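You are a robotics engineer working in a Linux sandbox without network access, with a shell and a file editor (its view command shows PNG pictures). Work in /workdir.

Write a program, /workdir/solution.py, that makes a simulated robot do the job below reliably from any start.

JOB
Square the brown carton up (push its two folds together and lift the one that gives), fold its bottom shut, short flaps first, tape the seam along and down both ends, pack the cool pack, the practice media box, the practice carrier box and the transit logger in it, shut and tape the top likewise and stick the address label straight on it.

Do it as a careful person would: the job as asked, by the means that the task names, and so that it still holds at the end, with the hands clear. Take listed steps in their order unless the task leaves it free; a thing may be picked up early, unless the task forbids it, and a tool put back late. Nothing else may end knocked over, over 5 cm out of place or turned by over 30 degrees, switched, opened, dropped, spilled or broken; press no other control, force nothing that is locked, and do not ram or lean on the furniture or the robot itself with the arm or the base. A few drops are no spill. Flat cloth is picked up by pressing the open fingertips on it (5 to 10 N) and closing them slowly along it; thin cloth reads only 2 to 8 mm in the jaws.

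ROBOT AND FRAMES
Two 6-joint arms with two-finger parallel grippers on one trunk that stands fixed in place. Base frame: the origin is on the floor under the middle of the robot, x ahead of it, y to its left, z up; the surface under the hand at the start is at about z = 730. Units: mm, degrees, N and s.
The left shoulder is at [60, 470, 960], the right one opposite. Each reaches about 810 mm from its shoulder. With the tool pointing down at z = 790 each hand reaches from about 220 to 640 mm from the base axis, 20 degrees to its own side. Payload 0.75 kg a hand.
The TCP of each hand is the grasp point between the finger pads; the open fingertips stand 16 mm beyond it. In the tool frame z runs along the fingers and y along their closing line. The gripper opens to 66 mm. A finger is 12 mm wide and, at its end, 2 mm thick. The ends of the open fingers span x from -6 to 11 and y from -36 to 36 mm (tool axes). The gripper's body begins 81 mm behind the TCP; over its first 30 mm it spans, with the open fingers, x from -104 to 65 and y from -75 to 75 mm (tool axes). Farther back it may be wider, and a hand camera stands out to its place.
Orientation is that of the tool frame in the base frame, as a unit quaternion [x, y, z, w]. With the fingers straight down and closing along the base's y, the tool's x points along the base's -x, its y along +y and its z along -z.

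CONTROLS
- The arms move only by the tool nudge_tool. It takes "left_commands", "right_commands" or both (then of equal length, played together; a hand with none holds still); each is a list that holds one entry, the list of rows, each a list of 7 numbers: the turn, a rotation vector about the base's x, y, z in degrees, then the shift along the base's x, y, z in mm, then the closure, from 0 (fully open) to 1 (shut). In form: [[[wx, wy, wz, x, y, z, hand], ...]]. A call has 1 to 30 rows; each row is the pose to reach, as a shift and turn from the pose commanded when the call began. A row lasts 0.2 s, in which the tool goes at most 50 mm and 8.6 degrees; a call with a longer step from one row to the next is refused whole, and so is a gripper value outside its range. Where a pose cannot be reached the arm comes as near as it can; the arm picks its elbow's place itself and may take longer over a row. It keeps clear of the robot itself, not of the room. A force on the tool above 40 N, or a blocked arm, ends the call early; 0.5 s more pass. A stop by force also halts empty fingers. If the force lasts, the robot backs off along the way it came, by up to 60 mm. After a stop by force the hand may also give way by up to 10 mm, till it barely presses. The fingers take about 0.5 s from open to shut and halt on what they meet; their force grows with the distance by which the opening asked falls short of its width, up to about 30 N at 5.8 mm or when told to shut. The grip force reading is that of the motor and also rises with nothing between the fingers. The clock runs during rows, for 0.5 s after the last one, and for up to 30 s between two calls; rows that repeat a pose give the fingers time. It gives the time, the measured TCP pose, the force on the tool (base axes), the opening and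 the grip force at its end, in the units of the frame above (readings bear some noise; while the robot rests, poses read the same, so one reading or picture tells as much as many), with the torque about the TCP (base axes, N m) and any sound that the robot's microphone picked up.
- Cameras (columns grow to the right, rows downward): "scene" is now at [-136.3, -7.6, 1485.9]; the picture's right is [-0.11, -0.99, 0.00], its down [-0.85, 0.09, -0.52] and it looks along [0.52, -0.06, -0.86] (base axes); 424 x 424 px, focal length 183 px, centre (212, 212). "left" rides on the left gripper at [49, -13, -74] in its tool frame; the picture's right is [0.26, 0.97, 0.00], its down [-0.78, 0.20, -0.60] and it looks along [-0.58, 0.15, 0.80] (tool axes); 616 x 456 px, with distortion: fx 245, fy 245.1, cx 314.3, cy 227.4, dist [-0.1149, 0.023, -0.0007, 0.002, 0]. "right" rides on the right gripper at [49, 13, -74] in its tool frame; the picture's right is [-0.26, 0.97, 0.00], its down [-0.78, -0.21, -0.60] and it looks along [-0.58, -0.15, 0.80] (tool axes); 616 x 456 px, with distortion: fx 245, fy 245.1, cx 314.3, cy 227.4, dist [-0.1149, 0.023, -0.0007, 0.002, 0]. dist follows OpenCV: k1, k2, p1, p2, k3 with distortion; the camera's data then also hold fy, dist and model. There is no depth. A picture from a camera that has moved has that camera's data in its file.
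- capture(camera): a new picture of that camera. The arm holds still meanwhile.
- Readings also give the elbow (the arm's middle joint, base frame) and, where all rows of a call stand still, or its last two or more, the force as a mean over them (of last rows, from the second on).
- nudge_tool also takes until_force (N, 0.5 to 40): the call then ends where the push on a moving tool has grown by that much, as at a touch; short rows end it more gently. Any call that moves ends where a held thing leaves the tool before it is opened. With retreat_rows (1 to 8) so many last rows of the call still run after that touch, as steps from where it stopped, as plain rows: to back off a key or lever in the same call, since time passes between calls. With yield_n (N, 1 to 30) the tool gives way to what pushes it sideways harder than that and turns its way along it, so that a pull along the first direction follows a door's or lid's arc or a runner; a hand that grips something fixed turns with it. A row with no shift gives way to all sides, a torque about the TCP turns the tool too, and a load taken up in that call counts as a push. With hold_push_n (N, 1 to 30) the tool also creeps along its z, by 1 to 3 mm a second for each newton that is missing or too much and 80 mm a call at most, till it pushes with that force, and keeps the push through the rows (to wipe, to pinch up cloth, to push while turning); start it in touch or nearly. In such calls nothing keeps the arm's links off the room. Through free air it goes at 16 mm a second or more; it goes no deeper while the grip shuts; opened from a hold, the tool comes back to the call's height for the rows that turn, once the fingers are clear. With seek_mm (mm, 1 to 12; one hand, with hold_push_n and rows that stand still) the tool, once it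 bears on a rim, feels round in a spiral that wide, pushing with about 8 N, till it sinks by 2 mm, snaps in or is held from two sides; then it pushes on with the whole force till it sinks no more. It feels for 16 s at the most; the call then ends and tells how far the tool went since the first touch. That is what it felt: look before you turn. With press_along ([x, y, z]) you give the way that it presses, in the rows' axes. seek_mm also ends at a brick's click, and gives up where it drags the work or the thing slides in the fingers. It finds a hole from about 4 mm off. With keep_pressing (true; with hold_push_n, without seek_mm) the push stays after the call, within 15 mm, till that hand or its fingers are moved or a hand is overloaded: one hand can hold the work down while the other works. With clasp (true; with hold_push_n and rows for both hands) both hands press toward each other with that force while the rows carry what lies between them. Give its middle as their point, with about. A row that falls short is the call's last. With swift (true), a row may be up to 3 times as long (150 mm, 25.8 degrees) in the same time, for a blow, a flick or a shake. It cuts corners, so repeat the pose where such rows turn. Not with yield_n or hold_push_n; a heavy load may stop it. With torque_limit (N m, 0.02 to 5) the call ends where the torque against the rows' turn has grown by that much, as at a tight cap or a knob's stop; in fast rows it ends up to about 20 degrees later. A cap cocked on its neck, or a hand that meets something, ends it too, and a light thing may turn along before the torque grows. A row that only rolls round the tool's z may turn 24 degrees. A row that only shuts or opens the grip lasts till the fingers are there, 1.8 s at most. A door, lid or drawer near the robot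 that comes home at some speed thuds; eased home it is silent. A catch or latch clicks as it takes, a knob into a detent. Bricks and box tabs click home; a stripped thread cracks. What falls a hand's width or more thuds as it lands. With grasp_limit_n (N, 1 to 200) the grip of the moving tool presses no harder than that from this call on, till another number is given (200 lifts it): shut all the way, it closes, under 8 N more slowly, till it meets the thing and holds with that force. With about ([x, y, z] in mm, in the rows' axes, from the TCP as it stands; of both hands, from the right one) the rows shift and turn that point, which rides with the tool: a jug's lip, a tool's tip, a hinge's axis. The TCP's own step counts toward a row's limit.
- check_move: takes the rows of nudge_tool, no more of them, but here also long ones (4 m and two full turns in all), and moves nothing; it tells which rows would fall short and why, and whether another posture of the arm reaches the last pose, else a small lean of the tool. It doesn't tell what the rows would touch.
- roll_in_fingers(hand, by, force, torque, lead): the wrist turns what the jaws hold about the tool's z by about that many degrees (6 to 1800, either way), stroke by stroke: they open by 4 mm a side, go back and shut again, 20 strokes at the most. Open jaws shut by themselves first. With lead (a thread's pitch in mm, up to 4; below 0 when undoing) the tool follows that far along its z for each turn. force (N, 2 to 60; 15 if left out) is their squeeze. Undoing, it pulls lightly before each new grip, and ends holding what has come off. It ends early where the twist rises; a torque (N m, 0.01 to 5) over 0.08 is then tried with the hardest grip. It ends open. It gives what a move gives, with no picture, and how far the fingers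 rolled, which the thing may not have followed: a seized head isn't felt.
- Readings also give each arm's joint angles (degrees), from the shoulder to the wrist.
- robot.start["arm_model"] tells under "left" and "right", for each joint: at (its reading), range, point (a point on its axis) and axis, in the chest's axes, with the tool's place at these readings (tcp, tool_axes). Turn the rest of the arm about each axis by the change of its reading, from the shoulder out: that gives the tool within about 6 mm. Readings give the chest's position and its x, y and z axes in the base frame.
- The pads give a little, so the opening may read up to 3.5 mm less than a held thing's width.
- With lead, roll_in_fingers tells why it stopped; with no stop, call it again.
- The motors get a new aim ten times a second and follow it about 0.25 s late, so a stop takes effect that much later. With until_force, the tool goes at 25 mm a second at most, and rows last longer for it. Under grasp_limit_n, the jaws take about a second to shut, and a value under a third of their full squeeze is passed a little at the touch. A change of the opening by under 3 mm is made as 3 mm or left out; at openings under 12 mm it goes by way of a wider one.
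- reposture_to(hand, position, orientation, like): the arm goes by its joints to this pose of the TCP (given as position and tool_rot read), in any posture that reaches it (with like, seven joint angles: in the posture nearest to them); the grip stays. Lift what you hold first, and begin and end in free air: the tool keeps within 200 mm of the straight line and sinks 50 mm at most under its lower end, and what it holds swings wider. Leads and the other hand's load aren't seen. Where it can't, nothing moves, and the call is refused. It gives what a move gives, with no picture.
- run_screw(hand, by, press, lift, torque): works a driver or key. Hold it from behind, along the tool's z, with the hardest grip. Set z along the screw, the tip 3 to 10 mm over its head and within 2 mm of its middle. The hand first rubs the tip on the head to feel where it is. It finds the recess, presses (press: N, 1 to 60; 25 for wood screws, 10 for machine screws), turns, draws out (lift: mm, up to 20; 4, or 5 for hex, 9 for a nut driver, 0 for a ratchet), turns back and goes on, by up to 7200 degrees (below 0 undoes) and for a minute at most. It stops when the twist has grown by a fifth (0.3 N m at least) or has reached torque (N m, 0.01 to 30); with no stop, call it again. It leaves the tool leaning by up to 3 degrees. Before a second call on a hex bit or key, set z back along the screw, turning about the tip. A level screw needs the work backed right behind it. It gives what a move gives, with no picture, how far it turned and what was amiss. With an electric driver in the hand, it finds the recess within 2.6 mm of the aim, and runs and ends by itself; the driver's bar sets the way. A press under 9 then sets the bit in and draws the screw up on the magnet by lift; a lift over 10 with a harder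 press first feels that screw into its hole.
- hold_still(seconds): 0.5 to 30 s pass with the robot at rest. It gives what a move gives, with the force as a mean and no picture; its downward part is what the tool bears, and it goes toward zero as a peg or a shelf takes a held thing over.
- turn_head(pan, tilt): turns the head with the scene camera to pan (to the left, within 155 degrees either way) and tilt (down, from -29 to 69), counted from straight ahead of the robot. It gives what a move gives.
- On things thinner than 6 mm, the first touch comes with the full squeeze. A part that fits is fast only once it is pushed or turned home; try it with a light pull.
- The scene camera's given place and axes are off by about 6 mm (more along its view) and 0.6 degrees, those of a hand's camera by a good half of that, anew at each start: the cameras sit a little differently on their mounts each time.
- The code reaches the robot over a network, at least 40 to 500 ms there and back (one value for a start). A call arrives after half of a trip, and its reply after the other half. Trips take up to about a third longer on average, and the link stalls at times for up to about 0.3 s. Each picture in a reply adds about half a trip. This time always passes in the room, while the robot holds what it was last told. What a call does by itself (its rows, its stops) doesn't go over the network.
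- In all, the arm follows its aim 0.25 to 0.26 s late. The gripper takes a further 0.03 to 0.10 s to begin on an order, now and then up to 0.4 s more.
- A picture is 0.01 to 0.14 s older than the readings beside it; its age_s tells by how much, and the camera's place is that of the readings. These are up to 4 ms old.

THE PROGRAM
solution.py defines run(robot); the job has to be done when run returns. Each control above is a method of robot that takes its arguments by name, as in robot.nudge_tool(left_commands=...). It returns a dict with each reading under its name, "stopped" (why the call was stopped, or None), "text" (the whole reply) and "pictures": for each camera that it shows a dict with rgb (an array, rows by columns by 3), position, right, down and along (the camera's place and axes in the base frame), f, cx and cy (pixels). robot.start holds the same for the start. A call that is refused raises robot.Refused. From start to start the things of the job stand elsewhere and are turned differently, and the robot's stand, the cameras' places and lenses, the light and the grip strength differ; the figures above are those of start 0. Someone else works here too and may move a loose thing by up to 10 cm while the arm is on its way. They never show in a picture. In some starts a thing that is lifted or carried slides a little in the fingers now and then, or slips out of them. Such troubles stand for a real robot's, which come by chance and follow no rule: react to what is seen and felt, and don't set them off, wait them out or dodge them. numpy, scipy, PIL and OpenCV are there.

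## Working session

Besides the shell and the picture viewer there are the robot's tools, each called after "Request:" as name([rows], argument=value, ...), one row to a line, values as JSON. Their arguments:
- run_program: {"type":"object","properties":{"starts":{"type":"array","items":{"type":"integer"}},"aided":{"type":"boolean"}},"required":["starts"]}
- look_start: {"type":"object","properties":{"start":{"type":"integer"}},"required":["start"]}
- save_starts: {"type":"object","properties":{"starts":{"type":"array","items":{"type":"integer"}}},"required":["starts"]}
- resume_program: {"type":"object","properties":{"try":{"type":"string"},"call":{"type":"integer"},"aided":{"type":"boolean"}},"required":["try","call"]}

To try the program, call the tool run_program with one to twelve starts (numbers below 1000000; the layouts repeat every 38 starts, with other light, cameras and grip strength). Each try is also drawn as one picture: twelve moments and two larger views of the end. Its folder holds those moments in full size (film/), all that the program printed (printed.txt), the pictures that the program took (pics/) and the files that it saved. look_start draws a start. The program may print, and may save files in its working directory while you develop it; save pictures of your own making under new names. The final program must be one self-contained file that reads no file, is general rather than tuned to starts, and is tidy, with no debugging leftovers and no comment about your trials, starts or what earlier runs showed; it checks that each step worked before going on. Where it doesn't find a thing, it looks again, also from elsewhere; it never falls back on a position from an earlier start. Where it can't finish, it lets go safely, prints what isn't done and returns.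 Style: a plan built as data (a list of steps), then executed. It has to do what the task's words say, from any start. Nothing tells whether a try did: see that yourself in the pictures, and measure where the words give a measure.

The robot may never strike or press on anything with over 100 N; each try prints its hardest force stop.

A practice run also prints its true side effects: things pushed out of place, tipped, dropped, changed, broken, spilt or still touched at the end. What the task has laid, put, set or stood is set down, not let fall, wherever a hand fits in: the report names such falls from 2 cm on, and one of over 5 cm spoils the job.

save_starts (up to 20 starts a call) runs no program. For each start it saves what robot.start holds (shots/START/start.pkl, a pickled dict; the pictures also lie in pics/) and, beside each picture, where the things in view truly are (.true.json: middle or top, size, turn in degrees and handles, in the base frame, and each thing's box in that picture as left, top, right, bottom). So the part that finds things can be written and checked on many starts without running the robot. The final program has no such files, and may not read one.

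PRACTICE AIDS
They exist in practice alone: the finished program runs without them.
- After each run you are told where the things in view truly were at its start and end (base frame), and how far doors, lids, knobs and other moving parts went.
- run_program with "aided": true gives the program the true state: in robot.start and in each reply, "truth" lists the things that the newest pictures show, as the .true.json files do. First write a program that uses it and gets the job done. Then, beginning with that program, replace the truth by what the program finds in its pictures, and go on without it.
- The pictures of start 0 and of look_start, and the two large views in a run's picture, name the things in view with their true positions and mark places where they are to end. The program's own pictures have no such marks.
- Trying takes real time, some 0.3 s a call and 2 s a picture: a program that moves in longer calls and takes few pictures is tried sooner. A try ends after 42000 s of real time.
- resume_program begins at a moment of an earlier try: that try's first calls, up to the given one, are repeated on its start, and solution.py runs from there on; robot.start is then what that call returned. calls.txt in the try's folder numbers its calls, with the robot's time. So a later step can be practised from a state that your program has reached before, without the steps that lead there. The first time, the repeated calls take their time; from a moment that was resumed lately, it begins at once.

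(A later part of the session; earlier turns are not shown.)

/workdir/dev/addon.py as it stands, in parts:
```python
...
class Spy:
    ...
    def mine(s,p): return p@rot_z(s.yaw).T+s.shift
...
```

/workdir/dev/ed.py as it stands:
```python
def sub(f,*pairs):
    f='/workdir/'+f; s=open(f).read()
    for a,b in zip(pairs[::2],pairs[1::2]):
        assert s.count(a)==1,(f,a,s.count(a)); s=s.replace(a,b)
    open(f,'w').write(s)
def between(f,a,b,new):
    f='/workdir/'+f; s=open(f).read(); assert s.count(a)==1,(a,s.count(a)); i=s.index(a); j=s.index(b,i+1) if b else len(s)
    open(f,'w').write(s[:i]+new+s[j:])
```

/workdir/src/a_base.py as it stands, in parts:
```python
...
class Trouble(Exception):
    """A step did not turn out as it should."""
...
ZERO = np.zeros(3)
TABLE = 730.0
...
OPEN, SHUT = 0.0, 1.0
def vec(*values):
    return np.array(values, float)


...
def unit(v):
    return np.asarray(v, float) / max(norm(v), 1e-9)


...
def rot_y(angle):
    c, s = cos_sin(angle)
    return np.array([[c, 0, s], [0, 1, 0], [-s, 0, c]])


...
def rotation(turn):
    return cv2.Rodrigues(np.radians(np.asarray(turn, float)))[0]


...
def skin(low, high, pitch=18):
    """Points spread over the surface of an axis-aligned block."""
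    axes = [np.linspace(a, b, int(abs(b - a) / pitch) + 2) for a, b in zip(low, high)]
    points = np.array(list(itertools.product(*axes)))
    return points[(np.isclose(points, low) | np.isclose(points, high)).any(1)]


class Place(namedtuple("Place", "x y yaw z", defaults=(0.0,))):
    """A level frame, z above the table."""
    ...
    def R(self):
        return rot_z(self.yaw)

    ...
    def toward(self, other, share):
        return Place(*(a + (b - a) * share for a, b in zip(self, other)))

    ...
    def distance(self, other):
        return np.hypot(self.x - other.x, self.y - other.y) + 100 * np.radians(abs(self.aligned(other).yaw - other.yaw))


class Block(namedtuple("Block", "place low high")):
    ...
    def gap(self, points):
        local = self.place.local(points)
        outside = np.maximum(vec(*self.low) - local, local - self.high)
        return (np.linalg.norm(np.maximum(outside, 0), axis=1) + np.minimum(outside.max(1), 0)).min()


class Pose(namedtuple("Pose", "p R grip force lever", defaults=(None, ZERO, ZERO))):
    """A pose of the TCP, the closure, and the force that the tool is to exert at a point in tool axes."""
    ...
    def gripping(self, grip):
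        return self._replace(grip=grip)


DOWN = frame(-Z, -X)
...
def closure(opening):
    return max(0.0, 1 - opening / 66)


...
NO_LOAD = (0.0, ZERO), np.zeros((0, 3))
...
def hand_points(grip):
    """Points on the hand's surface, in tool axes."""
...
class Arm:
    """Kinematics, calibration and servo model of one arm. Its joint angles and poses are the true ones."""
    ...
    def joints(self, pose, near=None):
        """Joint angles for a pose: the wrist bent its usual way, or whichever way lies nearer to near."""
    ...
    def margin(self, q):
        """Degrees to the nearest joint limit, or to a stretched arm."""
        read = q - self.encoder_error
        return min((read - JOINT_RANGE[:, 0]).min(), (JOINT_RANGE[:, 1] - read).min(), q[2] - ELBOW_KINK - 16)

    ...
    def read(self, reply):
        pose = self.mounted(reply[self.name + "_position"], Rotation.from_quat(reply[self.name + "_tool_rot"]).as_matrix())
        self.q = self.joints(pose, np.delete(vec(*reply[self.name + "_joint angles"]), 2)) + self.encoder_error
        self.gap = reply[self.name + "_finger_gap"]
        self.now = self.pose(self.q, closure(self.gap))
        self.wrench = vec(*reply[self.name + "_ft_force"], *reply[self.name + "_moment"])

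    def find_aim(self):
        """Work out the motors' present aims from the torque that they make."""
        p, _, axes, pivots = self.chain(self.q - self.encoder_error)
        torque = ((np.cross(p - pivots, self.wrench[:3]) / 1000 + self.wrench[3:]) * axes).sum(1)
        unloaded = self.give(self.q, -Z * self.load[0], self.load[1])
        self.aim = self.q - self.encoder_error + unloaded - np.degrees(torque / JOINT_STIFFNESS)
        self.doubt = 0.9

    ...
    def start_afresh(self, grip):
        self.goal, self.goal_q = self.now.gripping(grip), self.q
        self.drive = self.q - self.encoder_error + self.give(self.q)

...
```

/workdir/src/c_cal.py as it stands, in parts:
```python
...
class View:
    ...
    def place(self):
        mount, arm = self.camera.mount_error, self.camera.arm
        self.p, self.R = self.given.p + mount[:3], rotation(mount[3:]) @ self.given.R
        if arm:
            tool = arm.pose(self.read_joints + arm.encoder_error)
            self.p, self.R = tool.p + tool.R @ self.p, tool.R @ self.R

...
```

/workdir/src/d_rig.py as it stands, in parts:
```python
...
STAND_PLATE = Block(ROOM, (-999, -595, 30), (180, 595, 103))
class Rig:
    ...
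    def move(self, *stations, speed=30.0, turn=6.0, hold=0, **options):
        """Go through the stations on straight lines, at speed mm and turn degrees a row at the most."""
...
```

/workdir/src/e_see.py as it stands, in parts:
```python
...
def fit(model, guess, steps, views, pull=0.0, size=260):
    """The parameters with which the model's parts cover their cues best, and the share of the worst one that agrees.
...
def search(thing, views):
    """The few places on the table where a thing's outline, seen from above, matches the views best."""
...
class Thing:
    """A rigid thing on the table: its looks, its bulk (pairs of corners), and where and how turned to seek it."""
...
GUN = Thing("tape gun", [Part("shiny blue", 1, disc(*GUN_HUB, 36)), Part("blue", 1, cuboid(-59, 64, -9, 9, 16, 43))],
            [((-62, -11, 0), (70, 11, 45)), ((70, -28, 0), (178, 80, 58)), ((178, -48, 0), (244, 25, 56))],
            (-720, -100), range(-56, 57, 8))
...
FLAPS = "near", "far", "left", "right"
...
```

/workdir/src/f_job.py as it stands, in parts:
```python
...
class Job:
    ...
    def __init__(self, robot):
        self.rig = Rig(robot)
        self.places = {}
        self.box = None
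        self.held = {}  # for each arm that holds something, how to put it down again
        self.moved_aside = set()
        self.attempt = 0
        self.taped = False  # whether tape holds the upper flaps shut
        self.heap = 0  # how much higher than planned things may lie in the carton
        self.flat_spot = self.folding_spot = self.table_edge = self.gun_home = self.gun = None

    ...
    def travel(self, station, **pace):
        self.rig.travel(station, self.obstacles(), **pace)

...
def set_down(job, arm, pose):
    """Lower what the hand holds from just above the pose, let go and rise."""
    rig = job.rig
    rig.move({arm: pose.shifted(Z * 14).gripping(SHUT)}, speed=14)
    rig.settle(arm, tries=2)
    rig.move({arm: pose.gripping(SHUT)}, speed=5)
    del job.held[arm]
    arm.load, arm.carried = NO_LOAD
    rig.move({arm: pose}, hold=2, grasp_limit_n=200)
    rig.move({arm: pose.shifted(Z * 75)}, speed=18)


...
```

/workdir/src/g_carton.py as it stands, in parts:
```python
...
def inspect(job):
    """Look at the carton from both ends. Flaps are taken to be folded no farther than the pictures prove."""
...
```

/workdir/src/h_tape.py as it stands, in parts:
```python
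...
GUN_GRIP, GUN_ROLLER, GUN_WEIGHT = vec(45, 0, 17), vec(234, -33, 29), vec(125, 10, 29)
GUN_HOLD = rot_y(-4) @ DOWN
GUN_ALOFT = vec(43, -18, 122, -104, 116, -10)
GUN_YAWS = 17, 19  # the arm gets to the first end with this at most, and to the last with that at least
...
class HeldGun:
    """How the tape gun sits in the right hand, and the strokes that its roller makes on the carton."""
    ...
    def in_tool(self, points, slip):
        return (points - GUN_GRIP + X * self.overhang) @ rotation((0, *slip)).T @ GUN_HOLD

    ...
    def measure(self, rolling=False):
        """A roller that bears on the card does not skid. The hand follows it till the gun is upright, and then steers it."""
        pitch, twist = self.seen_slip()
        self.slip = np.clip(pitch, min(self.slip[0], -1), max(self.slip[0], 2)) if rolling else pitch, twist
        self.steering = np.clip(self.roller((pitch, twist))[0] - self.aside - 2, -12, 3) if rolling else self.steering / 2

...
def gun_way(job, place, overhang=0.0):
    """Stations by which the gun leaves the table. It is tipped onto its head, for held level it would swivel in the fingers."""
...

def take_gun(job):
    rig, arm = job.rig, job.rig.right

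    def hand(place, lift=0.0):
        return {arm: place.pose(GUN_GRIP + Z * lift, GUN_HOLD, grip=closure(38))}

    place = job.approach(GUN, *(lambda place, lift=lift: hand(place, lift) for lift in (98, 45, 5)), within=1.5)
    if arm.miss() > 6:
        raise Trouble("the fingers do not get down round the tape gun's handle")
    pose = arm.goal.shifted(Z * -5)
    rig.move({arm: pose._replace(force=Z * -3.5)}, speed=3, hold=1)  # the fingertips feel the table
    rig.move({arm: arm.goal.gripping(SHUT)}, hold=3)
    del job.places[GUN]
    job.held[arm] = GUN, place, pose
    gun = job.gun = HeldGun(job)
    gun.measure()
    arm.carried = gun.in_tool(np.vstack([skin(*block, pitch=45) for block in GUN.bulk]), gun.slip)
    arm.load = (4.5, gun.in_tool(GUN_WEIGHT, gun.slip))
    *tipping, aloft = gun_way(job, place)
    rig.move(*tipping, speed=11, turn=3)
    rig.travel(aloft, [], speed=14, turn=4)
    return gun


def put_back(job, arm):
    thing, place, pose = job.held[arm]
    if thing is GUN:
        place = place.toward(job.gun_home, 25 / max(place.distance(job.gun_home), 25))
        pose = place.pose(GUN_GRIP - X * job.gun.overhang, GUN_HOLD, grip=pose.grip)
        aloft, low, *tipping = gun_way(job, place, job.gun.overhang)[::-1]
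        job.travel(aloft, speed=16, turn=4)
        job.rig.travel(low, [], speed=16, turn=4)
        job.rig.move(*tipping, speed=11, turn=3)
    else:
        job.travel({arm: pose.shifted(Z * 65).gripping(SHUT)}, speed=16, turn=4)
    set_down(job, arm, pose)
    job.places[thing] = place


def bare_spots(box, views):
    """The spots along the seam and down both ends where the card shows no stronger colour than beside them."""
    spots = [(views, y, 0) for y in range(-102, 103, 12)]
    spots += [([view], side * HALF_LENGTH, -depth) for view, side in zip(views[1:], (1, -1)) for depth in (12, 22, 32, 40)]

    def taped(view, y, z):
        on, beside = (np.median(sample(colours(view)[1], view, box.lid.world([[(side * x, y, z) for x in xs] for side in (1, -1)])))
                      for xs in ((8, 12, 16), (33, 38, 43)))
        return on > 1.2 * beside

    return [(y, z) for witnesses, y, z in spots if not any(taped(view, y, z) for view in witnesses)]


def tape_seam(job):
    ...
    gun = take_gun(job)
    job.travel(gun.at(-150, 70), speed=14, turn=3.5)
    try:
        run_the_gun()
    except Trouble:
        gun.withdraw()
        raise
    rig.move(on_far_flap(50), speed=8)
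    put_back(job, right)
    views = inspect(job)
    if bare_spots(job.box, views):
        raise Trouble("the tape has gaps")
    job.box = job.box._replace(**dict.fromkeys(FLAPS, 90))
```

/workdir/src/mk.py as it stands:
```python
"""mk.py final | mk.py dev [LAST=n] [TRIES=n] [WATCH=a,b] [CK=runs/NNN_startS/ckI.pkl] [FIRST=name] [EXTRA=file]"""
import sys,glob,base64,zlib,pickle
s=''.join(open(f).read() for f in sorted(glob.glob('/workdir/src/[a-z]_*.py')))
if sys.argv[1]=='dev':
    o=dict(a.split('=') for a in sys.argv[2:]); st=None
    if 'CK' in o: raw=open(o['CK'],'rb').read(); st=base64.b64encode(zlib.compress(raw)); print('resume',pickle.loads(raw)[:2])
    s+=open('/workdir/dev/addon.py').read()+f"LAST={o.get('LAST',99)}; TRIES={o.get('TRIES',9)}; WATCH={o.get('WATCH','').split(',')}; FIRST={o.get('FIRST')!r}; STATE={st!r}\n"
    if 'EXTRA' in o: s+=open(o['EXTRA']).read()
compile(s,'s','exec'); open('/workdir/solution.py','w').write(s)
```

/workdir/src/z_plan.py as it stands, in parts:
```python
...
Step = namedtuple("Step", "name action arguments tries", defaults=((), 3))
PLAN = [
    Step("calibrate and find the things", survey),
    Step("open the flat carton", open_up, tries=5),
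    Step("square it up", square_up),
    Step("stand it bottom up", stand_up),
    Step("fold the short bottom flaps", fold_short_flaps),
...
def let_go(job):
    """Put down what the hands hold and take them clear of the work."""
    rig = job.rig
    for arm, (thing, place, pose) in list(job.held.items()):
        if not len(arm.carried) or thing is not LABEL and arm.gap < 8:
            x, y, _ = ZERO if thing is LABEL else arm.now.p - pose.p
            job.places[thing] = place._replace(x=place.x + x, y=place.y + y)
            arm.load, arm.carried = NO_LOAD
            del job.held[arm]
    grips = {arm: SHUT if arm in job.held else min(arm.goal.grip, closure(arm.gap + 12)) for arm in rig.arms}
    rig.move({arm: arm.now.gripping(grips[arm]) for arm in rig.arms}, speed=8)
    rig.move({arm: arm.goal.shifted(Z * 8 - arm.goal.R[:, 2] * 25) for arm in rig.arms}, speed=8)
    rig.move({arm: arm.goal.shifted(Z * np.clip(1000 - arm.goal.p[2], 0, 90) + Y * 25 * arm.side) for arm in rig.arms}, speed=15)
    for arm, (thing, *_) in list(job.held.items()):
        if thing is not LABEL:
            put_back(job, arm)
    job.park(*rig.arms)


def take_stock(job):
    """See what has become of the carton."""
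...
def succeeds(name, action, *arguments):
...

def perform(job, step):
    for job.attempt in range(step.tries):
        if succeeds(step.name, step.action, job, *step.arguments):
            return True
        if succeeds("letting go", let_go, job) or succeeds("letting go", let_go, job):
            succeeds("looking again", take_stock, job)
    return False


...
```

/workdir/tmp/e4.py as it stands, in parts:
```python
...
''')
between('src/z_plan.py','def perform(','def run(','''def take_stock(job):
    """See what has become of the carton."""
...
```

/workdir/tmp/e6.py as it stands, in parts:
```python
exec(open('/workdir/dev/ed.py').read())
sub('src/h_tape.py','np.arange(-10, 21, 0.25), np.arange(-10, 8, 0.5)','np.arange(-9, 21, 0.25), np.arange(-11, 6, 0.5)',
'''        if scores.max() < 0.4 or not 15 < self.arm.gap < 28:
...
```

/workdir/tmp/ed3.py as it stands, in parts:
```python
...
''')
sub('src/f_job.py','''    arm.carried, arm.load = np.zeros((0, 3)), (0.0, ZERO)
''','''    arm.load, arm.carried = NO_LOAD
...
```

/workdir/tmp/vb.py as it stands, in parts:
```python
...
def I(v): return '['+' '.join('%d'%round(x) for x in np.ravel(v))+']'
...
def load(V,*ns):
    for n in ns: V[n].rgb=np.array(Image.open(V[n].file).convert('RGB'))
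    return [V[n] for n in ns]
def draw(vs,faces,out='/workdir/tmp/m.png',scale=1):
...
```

```bash
cd /workdir && sed -n '/^class Place/,/^class Arm/p' src/a_base.py
```

```text
class Place(namedtuple("Place", "x y yaw z", defaults=(0.0,))):
    """A level frame, z above the table."""

    @property
    def R(self):
        return rot_z(self.yaw)

    def world(self, points):
        return np.asarray(points, float) @ self.R.T + (self.x, self.y, TABLE + self.z)

    def local(self, points):
        return (points - self.world(ZERO)) @ self.R

    def tip(self, point, R, force=ZERO, grip=OPEN, finger=0):
        """The pose with the fingertips (or one finger's, -1 or 1) at a point, all given in this frame."""
        return self.pose(point, R, vec(0, 34 * finger, FINGER), force, grip)

    def pose(self, point, R, lever=ZERO, force=ZERO, grip=None):
        """The pose that brings the lever's end, which rides with the tool, to a point and pushes there."""
        return Pose(self.world(point - R @ lever), self.R @ R, grip, self.R @ force, lever)

    def toward(self, other, share):
        return Place(*(a + (b - a) * share for a, b in zip(self, other)))

    def aligned(self, other):
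        """Turned by half turns, to lie most like the other."""
        return self._replace(yaw=self.yaw - 180 * round((self.yaw - other.yaw) / 180))

    def distance(self, other):
        return np.hypot(self.x - other.x, self.y - other.y) + 100 * np.radians(abs(self.aligned(other).yaw - other.yaw))


class Block(namedtuple("Block", "place low high")):
    """An obstacle, given by two corners in a frame on the table."""

    def gap(self, points):
        local = self.place.local(points)
        outside = np.maximum(vec(*self.low) - local, local - self.high)
        return (np.linalg.norm(np.maximum(outside, 0), axis=1) + np.minimum(outside.max(1), 0)).min()


class Pose(namedtuple("Pose", "p R grip force lever", defaults=(None, ZERO, ZERO))):
    """A pose of the TCP, the closure, and the force that the tool is to exert at a point in tool axes."""

    @property
    def tip(self):
        return self.p + self.R[:, 2] * FINGER

    def shifted(self, shift):
        return Pose(self.p + shift, self.R, self.grip, ZERO, self.lever)

    def gripping(self, grip):
        return self._replace(grip=grip)


DOWN = frame(-Z, -X)


def sideways(arm, lean):
    """A hand that leans toward its own side, with its closing line along x."""
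    return rot_x(-arm.side * lean) @ rot_z(90 * arm.side) @ DOWN


def closure(opening):
    return max(0.0, 1 - opening / 66)


# ---------------------------------------------------------------- one arm

UPPER_ARM, FOREARM, HAND, ELBOW_KINK = 305.9, 300.0, 199.7, 11.25
JOINT_RANGE = np.array([[-175, 175], [-104, 70], [ELBOW_KINK + 5, 178], [-175, 175], [-105, 126], [-175, 175]])
JOINT_STIFFNESS = vec(70, 170, 190, 65, 90, 30)  # N m per radian
JOINT_FRICTION = vec(0.15, 0.72, 0.42, 0.33, 0.33, 0.25)  # degrees by which a moving joint trails
JOINT_SAG = vec(0, 0.13, 0.11, 0.5, 0.5, 1.3)  # degrees per N m of the arm's own weight
NO_LOAD = (0.0, ZERO), np.zeros((0, 3))
HAND_BODY = np.vstack([skin((-32, -75, -110), (32, 75, -81)), skin((-104, -22, -130), (-32, 22, -85)),
                       skin((32, -31, -100), (65, 31, -70)), skin((-35, -35, -235), (35, 35, -110), 40)])


def hand_points(grip):
    """Points on the hand's surface, in tool axes."""
    half = 33 * (1 - grip)
    sections = [(FINGER, -6, 11, 2.5), (-2, -12, 15, 8), (-20, -17, 20, 14), (-38, -23, 24, 19), (-58, -28, 28, 26)]
    fingers = [(x, side * (half + y), z) for z, back, front, thick in sections
               for x in (back, 2, front) for y in (0, thick) for side in (1, -1)]
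    return np.vstack([fingers, HAND_BODY])


class Arm:
```

```bash
cd /workdir && cat > tmp/e1.py <<'E'
exec(open('/workdir/dev/ed.py').read())
sub('src/h_tape.py',
'''GUN_HOLD = rot_y(-4) @ DOWN
''','''GUN_TOE, GUN_RIDGE = vec(243, -38, 0), unit((-88, 108, 0))  # the line on which it rests when its handle is propped up
GUN_HOLD = rot_y(-4) @ DOWN
''',
'''        place = place.toward(job.gun_home, 25 / max(place.distance(job.gun_home), 25))
        pose = place.pose(GUN_GRIP - X * job.gun.overhang, GUN_HOLD, grip=pose.grip)
''','''        place = job.gun_home
        pose = place.pose(GUN_GRIP - X * job.gun.overhang, GUN_HOLD, grip=pose.grip)
''',
'''    rig.move({arm: arm.goal.gripping(SHUT)}, hold=3)
    del job.places[GUN]
    job.held[arm] = GUN, place, pose
    gun = job.gun = HeldGun(job)
    gun.measure()
    arm.carried = gun.in_tool(np.vstack([skin(*block, pitch=45) for block in GUN.bulk]), gun.slip)
    arm.load = (4.5, gun.in_tool(GUN_WEIGHT, gun.slip))
    *tipping, aloft = gun_way(job, place)
    rig.move(*tipping, speed=11, turn=3)
    rig.travel(aloft, [], speed=14, turn=4)
    return gun
''','''    grip_gun(job, place, pose)
    *tipping, aloft = gun_way(job, place)
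    rig.move(*tipping, speed=11, turn=3)
    rig.travel(aloft, [], speed=14, turn=4)
    return job.gun
''',
'''def take_gun(job):
''','''def grip_gun(job, place, pose):
    arm, gun = job.rig.right, HeldGun(job)
    job.rig.move({arm: arm.goal.gripping(SHUT)}, hold=3)
    del job.places[GUN]
    job.held[arm], job.gun = (GUN, place, pose), gun
    arm.carried = gun.in_tool(np.vstack([skin(*block, pitch=45) for block in GUN.bulk]), gun.slip)
    arm.load = (4.5, gun.in_tool(GUN_WEIGHT, gun.slip))
    gun.measure()


def take_gun(job):
''',
'''def bare_spots(box, views):
''','''def fallen(x, y, yaw, tilt):
    """The pose of a gun with its toe at x and y, whose handle may have come down on something."""
    return Place(x, y, yaw).pose(ZERO, rotation(GUN_RIDGE * tilt), GUN_TOE)


def fallen_model(*values):
    gun = fallen(*values)
    return [part._replace(faces=part.faces @ gun.R.T + gun.p) for part in GUN.parts]


def find_fallen_gun(job):
    views = []
    for lookout in (1, 2, 0):
        job.park(job.rig.right, lookout=lookout)
        views += job.rig.look(job.rig.right)
    fits = []
    for tilt in (0, 22, 34, 46):
        parts = [part._replace(faces=part.faces - Z * TABLE) for part in fallen_model(0, 0, 0, tilt)]
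        guesses = search(Thing(GUN.name, parts, [], GUN.y_range, GUN.yaws), views)
        fits += [fit(fallen_model, (*guess, tilt), (6, 6, 3, 4), views, size=170) for guess in guesses]
    values, agreement = max(fits, key=lambda entry: entry[1])
    if agreement < GUN.likeness:
        raise Trouble("the fallen tape gun is not to be seen")
    return values


def fetch_fallen_gun(job):
    """Draw a gun that has slipped out of the fingers back to its place."""
    rig, arm, home = job.rig, job.rig.right, job.gun_home

    def hand(back):
        gun = fallen(*values)
        return {arm: Pose(gun.p + gun.R @ (GUN_GRIP + Z * back), gun.R @ GUN_HOLD, closure(50))}

    values = find_fallen_gun(job)
    job.travel(hand(98))
    for back in (45, 4):
        values, _ = fit(fallen_model, values, (4, 4, 2, 2), rig.look("scene", arm), pull=10)
        rig.move(hand(back), speed=10)
    pose = home.pose(GUN_GRIP + Z * 4, GUN_HOLD, grip=closure(38))
    grip_gun(job, home, pose)
    job.gun_fell = False
    rig.move(*gun_way(job, home)[int(abs(values[3]) / 9)::-1], speed=6, turn=2)
    set_down(job, arm, pose)
    job.places[GUN] = home
    job.park(arm)


def bare_spots(box, views):
''',
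'''    put_back(job, right)
    views = inspect(job)
''','''    if not succeeds("putting the tape gun back", put_back, job, right):
        recover(job)
    views = inspect(job)
''')
sub('src/f_job.py','''        self.heap = 0''','''        self.gun_fell = False
        self.heap = 0''')
sub('src/z_plan.py','''            arm.load, arm.carried = NO_LOAD
            del job.held[arm]
''','''            job.gun_fell |= thing is GUN
            arm.load, arm.carried = NO_LOAD
            del job.held[arm]
''','''            put_back(job, arm)
    job.park(*rig.arms)
''','''            put_back(job, arm)
    job.park(*rig.arms)
    if job.gun_fell:
        fetch_fallen_gun(job)
''','''def perform(job, step):
''','''def recover(job):
    if any(succeeds("letting go", let_go, job) for _ in range(3)):
        succeeds("looking again", take_stock, job)


def perform(job, step):
''','''        if succeeds("letting go", let_go, job) or succeeds("letting go", let_go, job):
            succeeds("looking again", take_stock, job)
''','''        recover(job)
''')
E
python3 tmp/e1.py && cat > tmp/a2.py <<'E'
exec(open('/workdir/tmp/vb.py').read())
import time
V=views('103_start16')
vs=load(V,362,365,368)
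class J: 
    class rig:
        right=None
        it=iter(vs)
        @classmethod
        def look(c,a): return [next(c.it)]
    def park(*a,**k): pass
t=time.time(); v=find_fallen_gun(J()); print(v,time.time()-t)
g=fallen(*v); T=V[368].T['blue tape gun']
print(g.p+g.R@vec(0,0,29),V[368].mine(T['handles'][0]),g.p+g.R@vec(93,17.5,29),V[368].mine(T['centre']))
draw(vs,[p.faces for p in fallen_model(*v)],scale=0.8)
arm=Arm('right')
for back in (98,45,4):
    P=Pose(g.p + g.R @ (GUN_GRIP + Z * back), g.R @ GUN_HOLD, closure(50))
    q=arm.joints(P); print(I(P.p),I(q),arm.margin(q),STAND_PLATE.gap(hand_points(P.grip)@P.R.T+P.p))
E
python3 tmp/a2.py
```

```text
[ 390.6 -522.5  -17.8   32. ] 1.1578667163848877
[ 208.5 -397.3  841.7] [ 207.2 -396.3  841. ] [ 290.6 -413.7  797.6] [ 290.3 -412.5  797. ]
[289 -396 896] [20 7 120 -3 82 39] 43.90884753246914 106.37118931149473
[263 -407 851] [20 9 129 -3 71 39] 49.45407100276219 62.60625132663392
[242 -415 816] [20 12 134 -3 62 40] 43.56344641099048 39.94256198887936
```

View /workdir/tmp/m.png

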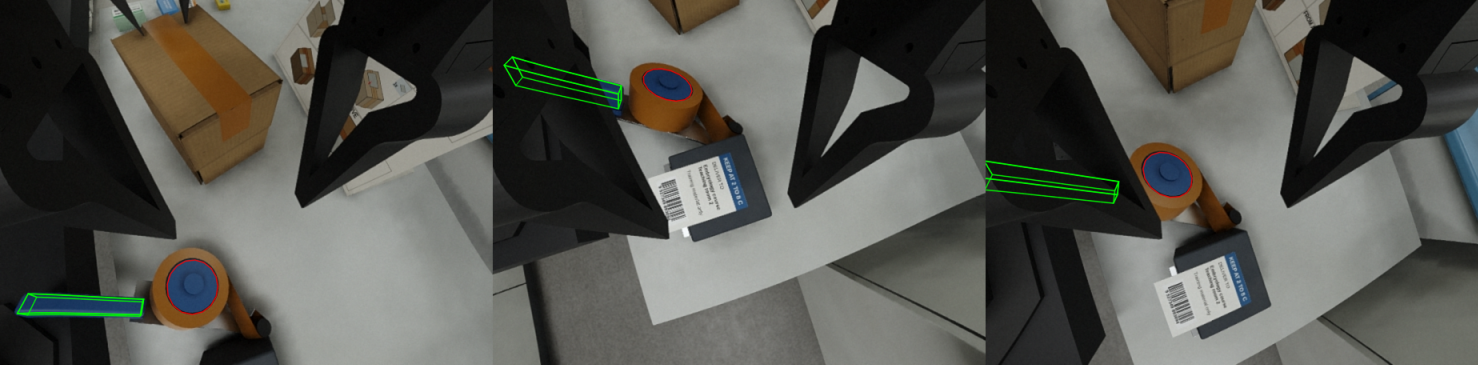

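```bash
cd /workdir && python3 - <<'E'
exec(open('/workdir/dev/ed.py').read())
sub('src/h_tape.py','''        views += job.rig.look(job.rig.right)
''','''        views += job.rig.look("scene", job.rig.right)
''')
E
cat > dev/x_fall.py <<'E'
def setup(job):
    for arm in job.rig.arms: arm.read(job.rig.reply); arm.find_aim(); arm.start_afresh(OPEN)
    job.box = job.box._replace(x=411,y=-117,yaw=19, **dict.fromkeys(FLAPS,90)); job.taped=True; job.gun_fell=True
    recover(job)
    views=inspect(job); bare_spots(job.box, views); job.box = job.box._replace(**dict.fromkeys(FLAPS, 90))
PLAN[7]=Step("tape the bottom", setup)
E
python3 src/mk.py dev WATCH=up_the_end,down_the_end,cut,withdraw,stick_label,fetch_fallen_gun,smooth_label CK=runs/103_start16/ck7.pkl EXTRA=dev/x_fall.py && sed -n '/^class Arm/,$p' src/a_base.py
```

```text
resume ('tape the bottom', 201)
class Arm:
    """Kinematics, calibration and servo model of one arm. Its joint angles and poses are the true ones."""

    def __init__(self, name):
        self.name = name
        self.side = 1 if name == "left" else -1
        self.shoulder = self.given_shoulder = vec(60, 470 * self.side, 960)
        self.tilt = np.eye(3)
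        self.encoder_error = np.zeros(6)
        self.slack = np.zeros(6)
        self.bias = np.zeros(6)
        self.load, self.carried = NO_LOAD  # weight and where it acts, and points on the carried thing, in tool axes
        self.q = self.now = self.gap = self.wrench = None  # as measured
        self.goal = self.goal_q = None  # as wanted
        self.drive = self.aim = None  # as told to the motors, without and with the allowance for friction
        self.doubt = 1.0  # how far the aim is in doubt, from 0 to 1

    def chain(self, q):
        """The TCP's position and axes, and each joint's axis and a point on it."""
        s = -self.side
        waist = self.tilt @ rot_z(s * q[0])
        forearm = waist @ rot_y(q[1] + q[2])
        rolled = forearm @ rot_z(s * q[3])
        R = rolled @ rot_y(q[4]) @ rot_z(s * q[5])
        elbow = self.shoulder + (waist @ rot_y(q[1] + ELBOW_KINK))[:, 2] * UPPER_ARM
        wrist = elbow + forearm[:, 2] * FOREARM
        axes = np.array([s * Z, waist[:, 1], waist[:, 1], s * forearm[:, 2], rolled[:, 1], s * R[:, 2]])
        return wrist + R[:, 2] * HAND, R, axes, np.array([self.shoulder, self.shoulder, elbow, elbow, wrist, wrist])

    def pose(self, q, grip=None):
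        return Pose(*self.chain(q)[:2], grip)

    def joints(self, pose, near=None):
        """Joint angles for a pose: the wrist bent its usual way, or whichever way lies nearer to near."""
        s = -self.side
        wrist = (pose.p - pose.R[:, 2] * HAND - self.shoulder) @ self.tilt
        waist = bearing(wrist[1], wrist[0])
        cosine = (wrist @ wrist - UPPER_ARM ** 2 - FOREARM ** 2) / (2 * UPPER_ARM * FOREARM)
        elbow = np.degrees(np.arccos(np.clip(cosine, -1, 0.985)))
        c, n = cos_sin(elbow)
        lean = bearing(np.hypot(*wrist[:2]), wrist[2]) - bearing(FOREARM * n, UPPER_ARM + FOREARM * c)
        M = (self.tilt @ rot_z(waist) @ rot_y(lean + elbow)).T @ pose.R
        bend = np.degrees(np.arccos(np.clip(M[2, 2], -1, 1)))
        ways = [vec(s * waist, lean - ELBOW_KINK, elbow + ELBOW_KINK, s * bearing(w * M[1, 2], w * M[0, 2]),
                    w * bend, s * bearing(w * M[2, 1], -w * M[2, 0])) for w in (1, -1)]
        return ways[0] if near is None else min(ways, key=lambda q: abs(q - near).sum())

    def margin(self, q):
        """Degrees to the nearest joint limit, or to a stretched arm."""
        read = q - self.encoder_error
        return min((read - JOINT_RANGE[:, 0]).min(), (JOINT_RANGE[:, 1] - read).min(), q[2] - ELBOW_KINK - 16)

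    def give(self, q, force=ZERO, lever=ZERO):
        """How far the motors' aims must lie beyond q to bear the arm and its load and to exert the force."""
        p, R, axes, pivots = self.chain(q)
        shoulder, elbow, wrist = pivots[::2]

        def torque(point, push):
            return (np.cross(point - pivots, push) * axes).sum(1) / 1000

        masses = ((1, 0.79, shoulder + 0.74 * (elbow - shoulder)), (3, 0.73, elbow + 0.62 * (wrist - elbow)),
                  (5, 0.91, wrist + R @ vec(-16, 0, 93)))
        weight = sum(torque(point, Z * 9.81 * mass) * (np.arange(6) <= joint) for joint, mass, point in masses)
        effort = torque(p + R @ lever, force) + torque(p + R @ self.load[1], Z * self.load[0])
        return JOINT_SAG * weight + np.degrees(effort / JOINT_STIFFNESS)

    def mounted(self, p, R):
        """A pose as the robot gives it, moved along with the error of the arm's mount."""
        return Pose(self.shoulder + self.tilt @ (p - self.given_shoulder), self.tilt @ R)

    def read(self, reply):
        pose = self.mounted(reply[self.name + "_position"], Rotation.from_quat(reply[self.name + "_tool_rot"]).as_matrix())
        self.q = self.joints(pose, np.delete(vec(*reply[self.name + "_joint angles"]), 2)) + self.encoder_error
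        self.gap = reply[self.name + "_finger_gap"]
        self.now = self.pose(self.q, closure(self.gap))
        self.wrench = vec(*reply[self.name + "_ft_force"], *reply[self.name + "_moment"])

    def find_aim(self):
        """Work out the motors' present aims from the torque that they make."""
        p, _, axes, pivots = self.chain(self.q - self.encoder_error)
        torque = ((np.cross(p - pivots, self.wrench[:3]) / 1000 + self.wrench[3:]) * axes).sum(1)
        unloaded = self.give(self.q, -Z * self.load[0], self.load[1])
        self.aim = self.q - self.encoder_error + unloaded - np.degrees(torque / JOINT_STIFFNESS)
        self.doubt = 0.9

    def refine_aim(self):
        """After a long move through free air, what the arm has missed tells where its aim truly is."""
        self.aim = self.aim + self.doubt * np.clip(self.q - self.goal_q - self.bias, -2, 2)
        self.doubt = max(self.doubt / (1 + self.doubt), 0.1)

    def start_afresh(self, grip):
        self.goal, self.goal_q = self.now.gripping(grip), self.q
        self.drive = self.q - self.encoder_error + self.give(self.q)

    def command(self, q, pose):
        """The motors' aims and the closure that bring the arm to q and have it do what the pose says."""
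        drive = q - self.encoder_error + self.give(q, pose.force, pose.lever)
        self.slack = np.clip(self.slack + (drive - self.drive) / 0.15, -1, 1)
        self.drive, self.goal, self.goal_q = drive, pose, q
        return np.clip(drive + self.slack * JOINT_FRICTION + self.bias, *JOINT_RANGE.T), pose.grip

    def miss(self):
        """How far the fingertips and the carried thing are from where they should be."""
        points = np.vstack([corners((0, -35, FINGER), (0, 35, FINGER)), self.carried])
        return np.linalg.norm(points @ (self.now.R - self.goal.R).T + self.now.p - self.goal.p, axis=1).max()

    def surface(self, pose):
        """Points on the hand and on what it carries."""
        return np.vstack([hand_points(pose.grip or OPEN), self.carried]) @ pose.R.T + pose.p
```

Request:
resume_program(try="103_start16", call=339, aided=true)

```text
start 16: the program ran to its end; ended at 1180 s after 457 calls; force stops 0; side effects: none; picture: runs/104_start16/film.png
truly, at the start (base frame, mm): brown carton middle [370.0, -65.0, 732.0], turned -90.0 degrees; cool pack middle [404.0, 352.0, 742.0], turned 96.0 degrees; brown carton inside top [325.0, -65.0, 808.0], turned -90.0 degrees; practice media box middle [285.0, 332.0, 749.0], turned -175.0 degrees; practice carrier box middle [471.0, 323.0, 743.0], turned -92.0 degrees; transit logger middle [493.0, 140.0, 739.0], turned 63.0 degrees; address label middle [325.0, -585.0, 806.0], turned -90.0 degrees; brown carton back wall middle [370.0, -215.0, 741.0], turned to 178.0 degrees (shut 90.0, open 0.0); brown carton back top flap middle [459.0, -215.0, 741.0], turned to 0.0 degrees (shut 90.0, open 0.0); brown carton back bottom flap middle [281.0, -215.0, 741.0], turned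 to 0.0 degrees (shut 90.0, open 0.0); brown carton left wall middle [370.0, -30.0, 738.0], turned to 2.0 degrees (shut 90.0, open 0.0); brown carton front top flap middle [459.0, -65.0, 732.0], turned to 0.0 degrees (shut 90.0, open 0.0); brown carton front bottom flap middle [281.0, -65.0, 732.0], turned to 0.0 degrees (shut 90.0, open 0.0); brown carton left top flap middle [455.0, -30.0, 738.0], turned to 0.0 degrees (shut 90.0, open 0.0); brown carton left bottom flap middle [285.0, -30.0, 738.0], turned to 0.0 degrees (shut 90.0, open 0.0); blue tape gun middle [394.0, -441.0, 759.0], turned 10.0 degrees
truly, at the end (base frame, mm): brown carton middle [485.0, -97.0, 782.0], turned -71.0 degrees; address label middle [402.0, -126.0, 835.0], turned 17.0 degrees; blue tape gun middle [397.0, -440.0, 759.0], turned 9.0 degrees; label feeder middle [351.0, -585.0, 767.0], turned -90.0 degrees; brown carton right top flap middle [436.0, -191.0, 829.0], turned to 90.0 degrees (shut 90.0, open 0.0); brown carton right wall middle [448.0, -228.0, 782.0], turned to 89.9 degrees (shut 90.0, open 0.0); brown carton back top flap middle [376.0, -134.0, 833.0], turned to 90.3 degrees (shut 90.0, open 0.0); brown carton back wall middle [339.0, -146.0, 782.0], turned to 90.1 degrees (shut 90.0, open 0.0); brown carton front top flap middle [449.0, -109.0, 833.0], turned to 90.3 degrees (shut 90.0, open 0.0); brown carton left wall middle [377.0, -16.0, 782.0], turned to 89.9 degrees (shut 90.0, open 0.0); brown carton left top flap middle [389.0, -52.0, 829.0], turned to 90.0 degrees (shut 90.0, open 0.0)
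truly, parts that move: brown carton back wall turns from 90 (shut) to 0 (open) degrees: 178 at the start, 45 to 178 on the way, 90.1 at the end; brown carton back top flap turns from 90 (shut) to 0 (open) degrees: 0 at the start, -30.9 to 90.3 on the way, 90.3 at the end; brown carton back bottom flap turns from 90 (shut) to 0 (open) degrees: 0 at the start, -1.5 to 90.3 on the way, 90 at the end; brown carton left wall turns from 90 (shut) to 0 (open) degrees: 2 at the start, 2 to 135 on the way, 89.9 at the end; brown carton front top flap turns from 90 (shut) to 0 (open) degrees: 0 at the start, -41 to 90.3 on the way, 90.3 at the end; brown carton front bottom flap turns from 90 (shut) to 0 (open) degrees: 0 at the start, -1.5 to 90.3 on the way, 90 at the end; brown carton left top flap turns from 90 (shut) to 0 (open) degrees: 0 at the start, 0 to 114.6 on the way, 90 at the end; brown carton left bottom flap turns from 90 (shut) to 0 (open) degrees: 0 at the start, 0 to 108.4 on the way, 89.7 at the end
```

View /workdir/runs/104_start16/film.png

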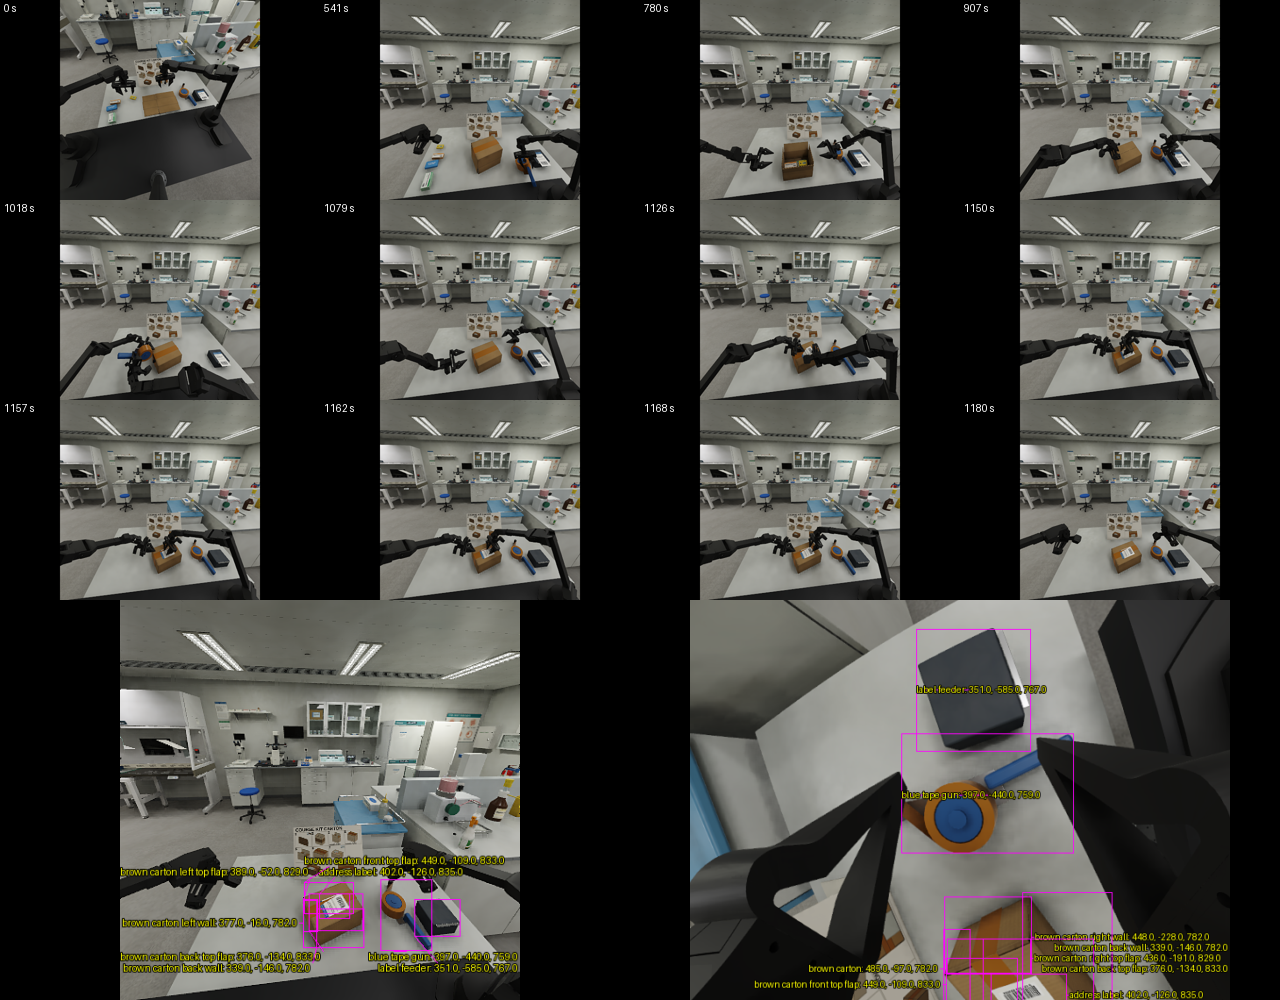

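```bash
cd /workdir && sed -n 1,20p runs/104_start16/log.txt | cut -c1-230 | sed 's/ l\[[^ ]* [^ ]* [^ ]* [^ ]* [^ ]* / /; s/T\[[-0-9 ]*\] p90.*held/held/'; sed -n '/== 18/,$p' runs/104_start16/log.txt | sed 's/ p-*90.*held/ held/; s/ p-*90.*//' | cut -c1-200 | tail -40
```

```text
== 7 tape the bottom call 201 clock 0 01:07:21
202 521 m let_go:2050 r[-167 -317 73]e[2 1 0]  
203 523 m let_go:2051 r[-162 -304 106]e[4 3 3]  
204 524 m let_go:2052 r[-168 -327 107]e[6 3 4]  
205 525 t let_go:2056 r[-163 -316 75]e[7 3 2]  
206 527 t find_fallen_gun:1763 r[-82 -229 93]e[-2 1 1]  
209 530 t find_fallen_gun:1763 r[-207 -461 51]e[1 -2 1]  
212 532 t find_fallen_gun:1763 r[-168 -318 76]e[2 1 3]  
215 538 t fetch_fallen_gun:1785 r[-216 -223 -25]e[-2 1 -1]g50  
218 541 m fetch_fallen_gun:1788 r[-244 -226 -70]e[-1 -1 -1]g50  T[412 -116 19 126] p90 r-0 s-0 bb90 fb90 lb90
222 543 m fetch_fallen_gun:1788 r[-264 -227 -104]e[1 -2 0]g50  T[412 -116 19 126] p90 r-0 s-0 bb90 fb90 lb90
224 545 m grip_gun:1709 r[-265 -227 -104]e[0 -1 0]g22  
  gun [0.8 1.5] [1 5 -2] T[0 1 7 0 0]
227 553 m fetch_fallen_gun:1792 r[-163 -301 -145]e[3 -2 2]g22  roller[20 -360 -144] R[17 -366 -154]w[2 0] held[312 -461 9 59 9]
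229 554 m set_down:1076 r[-157 -311 -154]e[4 -2 3]g22  roller[26 -365 -128] 
231 556 s set_down:1077 r[-160 -309 -157]e[1 1 0]g22b[0 7 1 5 7 -4]  roller[22 -364 -133] 
232 558 m set_down:1078 r[-161 -309 -170]e[0 0 2]g22F[-10 -1 22]b[0 7 1 5 7 -4]  roller[21 -365 -146] 
233 559 m set_down:1081 r[-163 -309 -173]e[-2 0 -2]g38b[0 7 1 5 7 -4]  
234 560 m set_down:1082 r[-165 -308 -100]e[-4 1 -4]g38b[0 7 1 5 7 -4]  
235 564 t fetch_fallen_gun:1795 r[-173 -319 72]e[-3 -1 -1]  
595 1109 t stick_label:1964 l[-6 110 70]e[0 0 -2]g0 r[12 -21 118]e[1 1 -1]g0  
  box [413 -116 19 52] s2 [90 90 90 90] 0.99 T[414 -119 19 52]
597 1110 m stick_label:1968 l[-6 110 70]e[0 0 -2]g0 r[12 -21 92]e[1 2 -4]g0  T[414 -119 19 52] held[426 -96 117 171 51]
601 1113 s stick_label:1969 l[-6 110 70]e[0 0 -2]g0 r[11 -23 95]e[0 0 -1]g0b[-1 -8 -1 1 -1 -1]  
603 1121 m stick_label:1970 l[-6 110 70]e[0 0 -2]g0 r[-29 -44 13]e[1 1 2]g0b[-1 -8 -1 1 -1 -1]  T[414 -119 19 52] held[404 -124 112 107 6]
  label [2.5, 6.5]
   true [-1 3 2] 3.1 6.0
606 1123 m stick_label:1976 l[-6 110 70]e[0 0 -2]g0 r[-30 -44 17]e[3 0 6]g0b[-1 -8 -1 1 -1 -1]  T[414 -119 19 52] held[405 -123 111 109 11]
  label [1.5, 13.5]
   true [-1 3 4] 2.1 11.0
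609 1126 m stick_label:1977 l[-7 25 26]e[-1 0 -1]g0 r[-30 -44 16]e[3 0 6]g0b[-1 -8 -1 1 -1 -1]  T[414 -120 19 52] held[405 -124 110 109 11]
611 1129 m stick_label:1978 l[-7 23 6]e[-1 -2 7]g0 r[-30 -43 16]e[2 1 5]g0b[-1 -8 -1 1 -1 -1]  T[414 -120 19 52] held[404 -123 110 109 12]
613 1130 m stick_label:1982 l[-6 22 6]e[0 -3 6]g0 r[-32 -44 20]e[0 -1 5]g16b[-1 -8 -1 1 -1 -1]  T[414 -120 19 52]
615 1134 m stick_label:1983 l[-6 22 6]e[0 -3 6]g0 r[-75 -35 25]e[2 0 5]g16b[-1 -8 -1 1 -1 -1]  T[414 -120 19 52]
617 1136 m stick_label:1984 l[-7 109 70]e[-1 -1 -2]g0 r[-90 -33 95]e[1 -1 4]g16b[-1 -8 -1 1 -1 -1]  T[414 -119 19 52]
619 1140 t stick_label:1985 l[-7 109 70]e[-1 -1 -2]g0 r[-166 -314 149]e[2 2 3]  
  label [-0.5, -0.5]
   true [-1 3 0] 0.1 0.0
== 19 smooth the label down call 621 clock 1141 01:20:54
622 1146 t smooth_label:1996 l[-7 110 70]e[-1 0 -2]g0 r[-7 -91 52]e[3 -1 0]g44  
  box [412 -118 19 52] s2 [90 90 90 90] 1.01 T[414 -119 19 52]
626 1149 m smooth_label:1998 l[-6 107 70]e[-1 0 -2]g0 r[-10 42 15]e[0 0 -1]g44  T[414 -119 19 52]
628 1152 m smooth_label:1999 l[-6 107 70]e[0 0 -2]g0 r[-10 40 4]e[0 -2 5]g44F[-6 -9 25]  T[414 -119 19 52]
630 1153 m smooth_label:2000 l[-6 107 70]e[0 0 -2]g0 r[-10 41 17]e[0 -1 -3]g44  T[414 -119 19 52]
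632 1154 m smooth_label:1998 l[-6 107 70]e[0 0 -2]g0 r[-9 13 15]e[1 -1 -2]g44  T[414 -119 19 52]
634 1156 m smooth_label:1999 l[-6 108 70]e[0 0 -2]g0 r[-10 12 5]e[0 -2 5]g43F[-4 -7 28]  T[415 -118 19 52]
636 1158 m smooth_label:2000 l[-6 108 70]e[0 0 -2]g0 r[-10 11 19]e[0 -3 -1]g44  T[415 -118 19 52]
638 1159 m smooth_label:1998 l[-6 108 70]e[0 0 -2]g0 r[-9 -16 17]e[1 -2 0]g44  T[415 -118 19 52]
640 1162 m smooth_label:1999 l[-6 108 70]e[0 0 -2]g0 r[-11 -16 5]e[-1 -2 5]g43F[-6 -6 25]  T[415 -118 19 52]
642 1163 m smooth_label:2000 l[-6 108 70]e[0 0 -2]g0 r[-10 -17 18]e[0 -3 -2]g44  T[415 -118 19 52]
644 1164 m smooth_label:1998 l[-6 108 70]e[0 0 -2]g0 r[-11 -43 15]e[-1 -1 -2]g44  T[415 -118 19 52]
646 1167 m smooth_label:1999 l[-6 108 70]e[0 0 -2]g0 r[-10 -44 5]e[0 -2 5]g44F[-4 -6 30]  T[415 -118 19 52]
648 1168 m smooth_label:2000 l[-6 108 70]e[0 0 -2]g0 r[-10 -44 18]e[0 -2 -2]g44  T[415 -118 19 52]
650 1170 m smooth_label:2001 l[-6 108 70]e[0 0 -2]g0 r[-12 -92 50]e[-2 -2 -2]g44  T[415 -118 19 52]
  box [414 -118 19 52] s2 [90 90 90 90] 1.03 T[415 -118 19 52]
  label [-1.5, -0.5]
   true [-1 3 0] -1.7 0.0
== 20 take the hands clear call 656 clock 1172 01:21:32
657 1179 t stand_back:2010 l[105 475 150]e[1 0 2] r[-174 -316 148]e[0 0 2]  
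== 21 end call 658 clock 1180 01:21:37
```

```bash
cd /workdir && python3 src/mk.py dev WATCH=up_the_end,down_the_end,cut,withdraw
```

```text
(no output)
```

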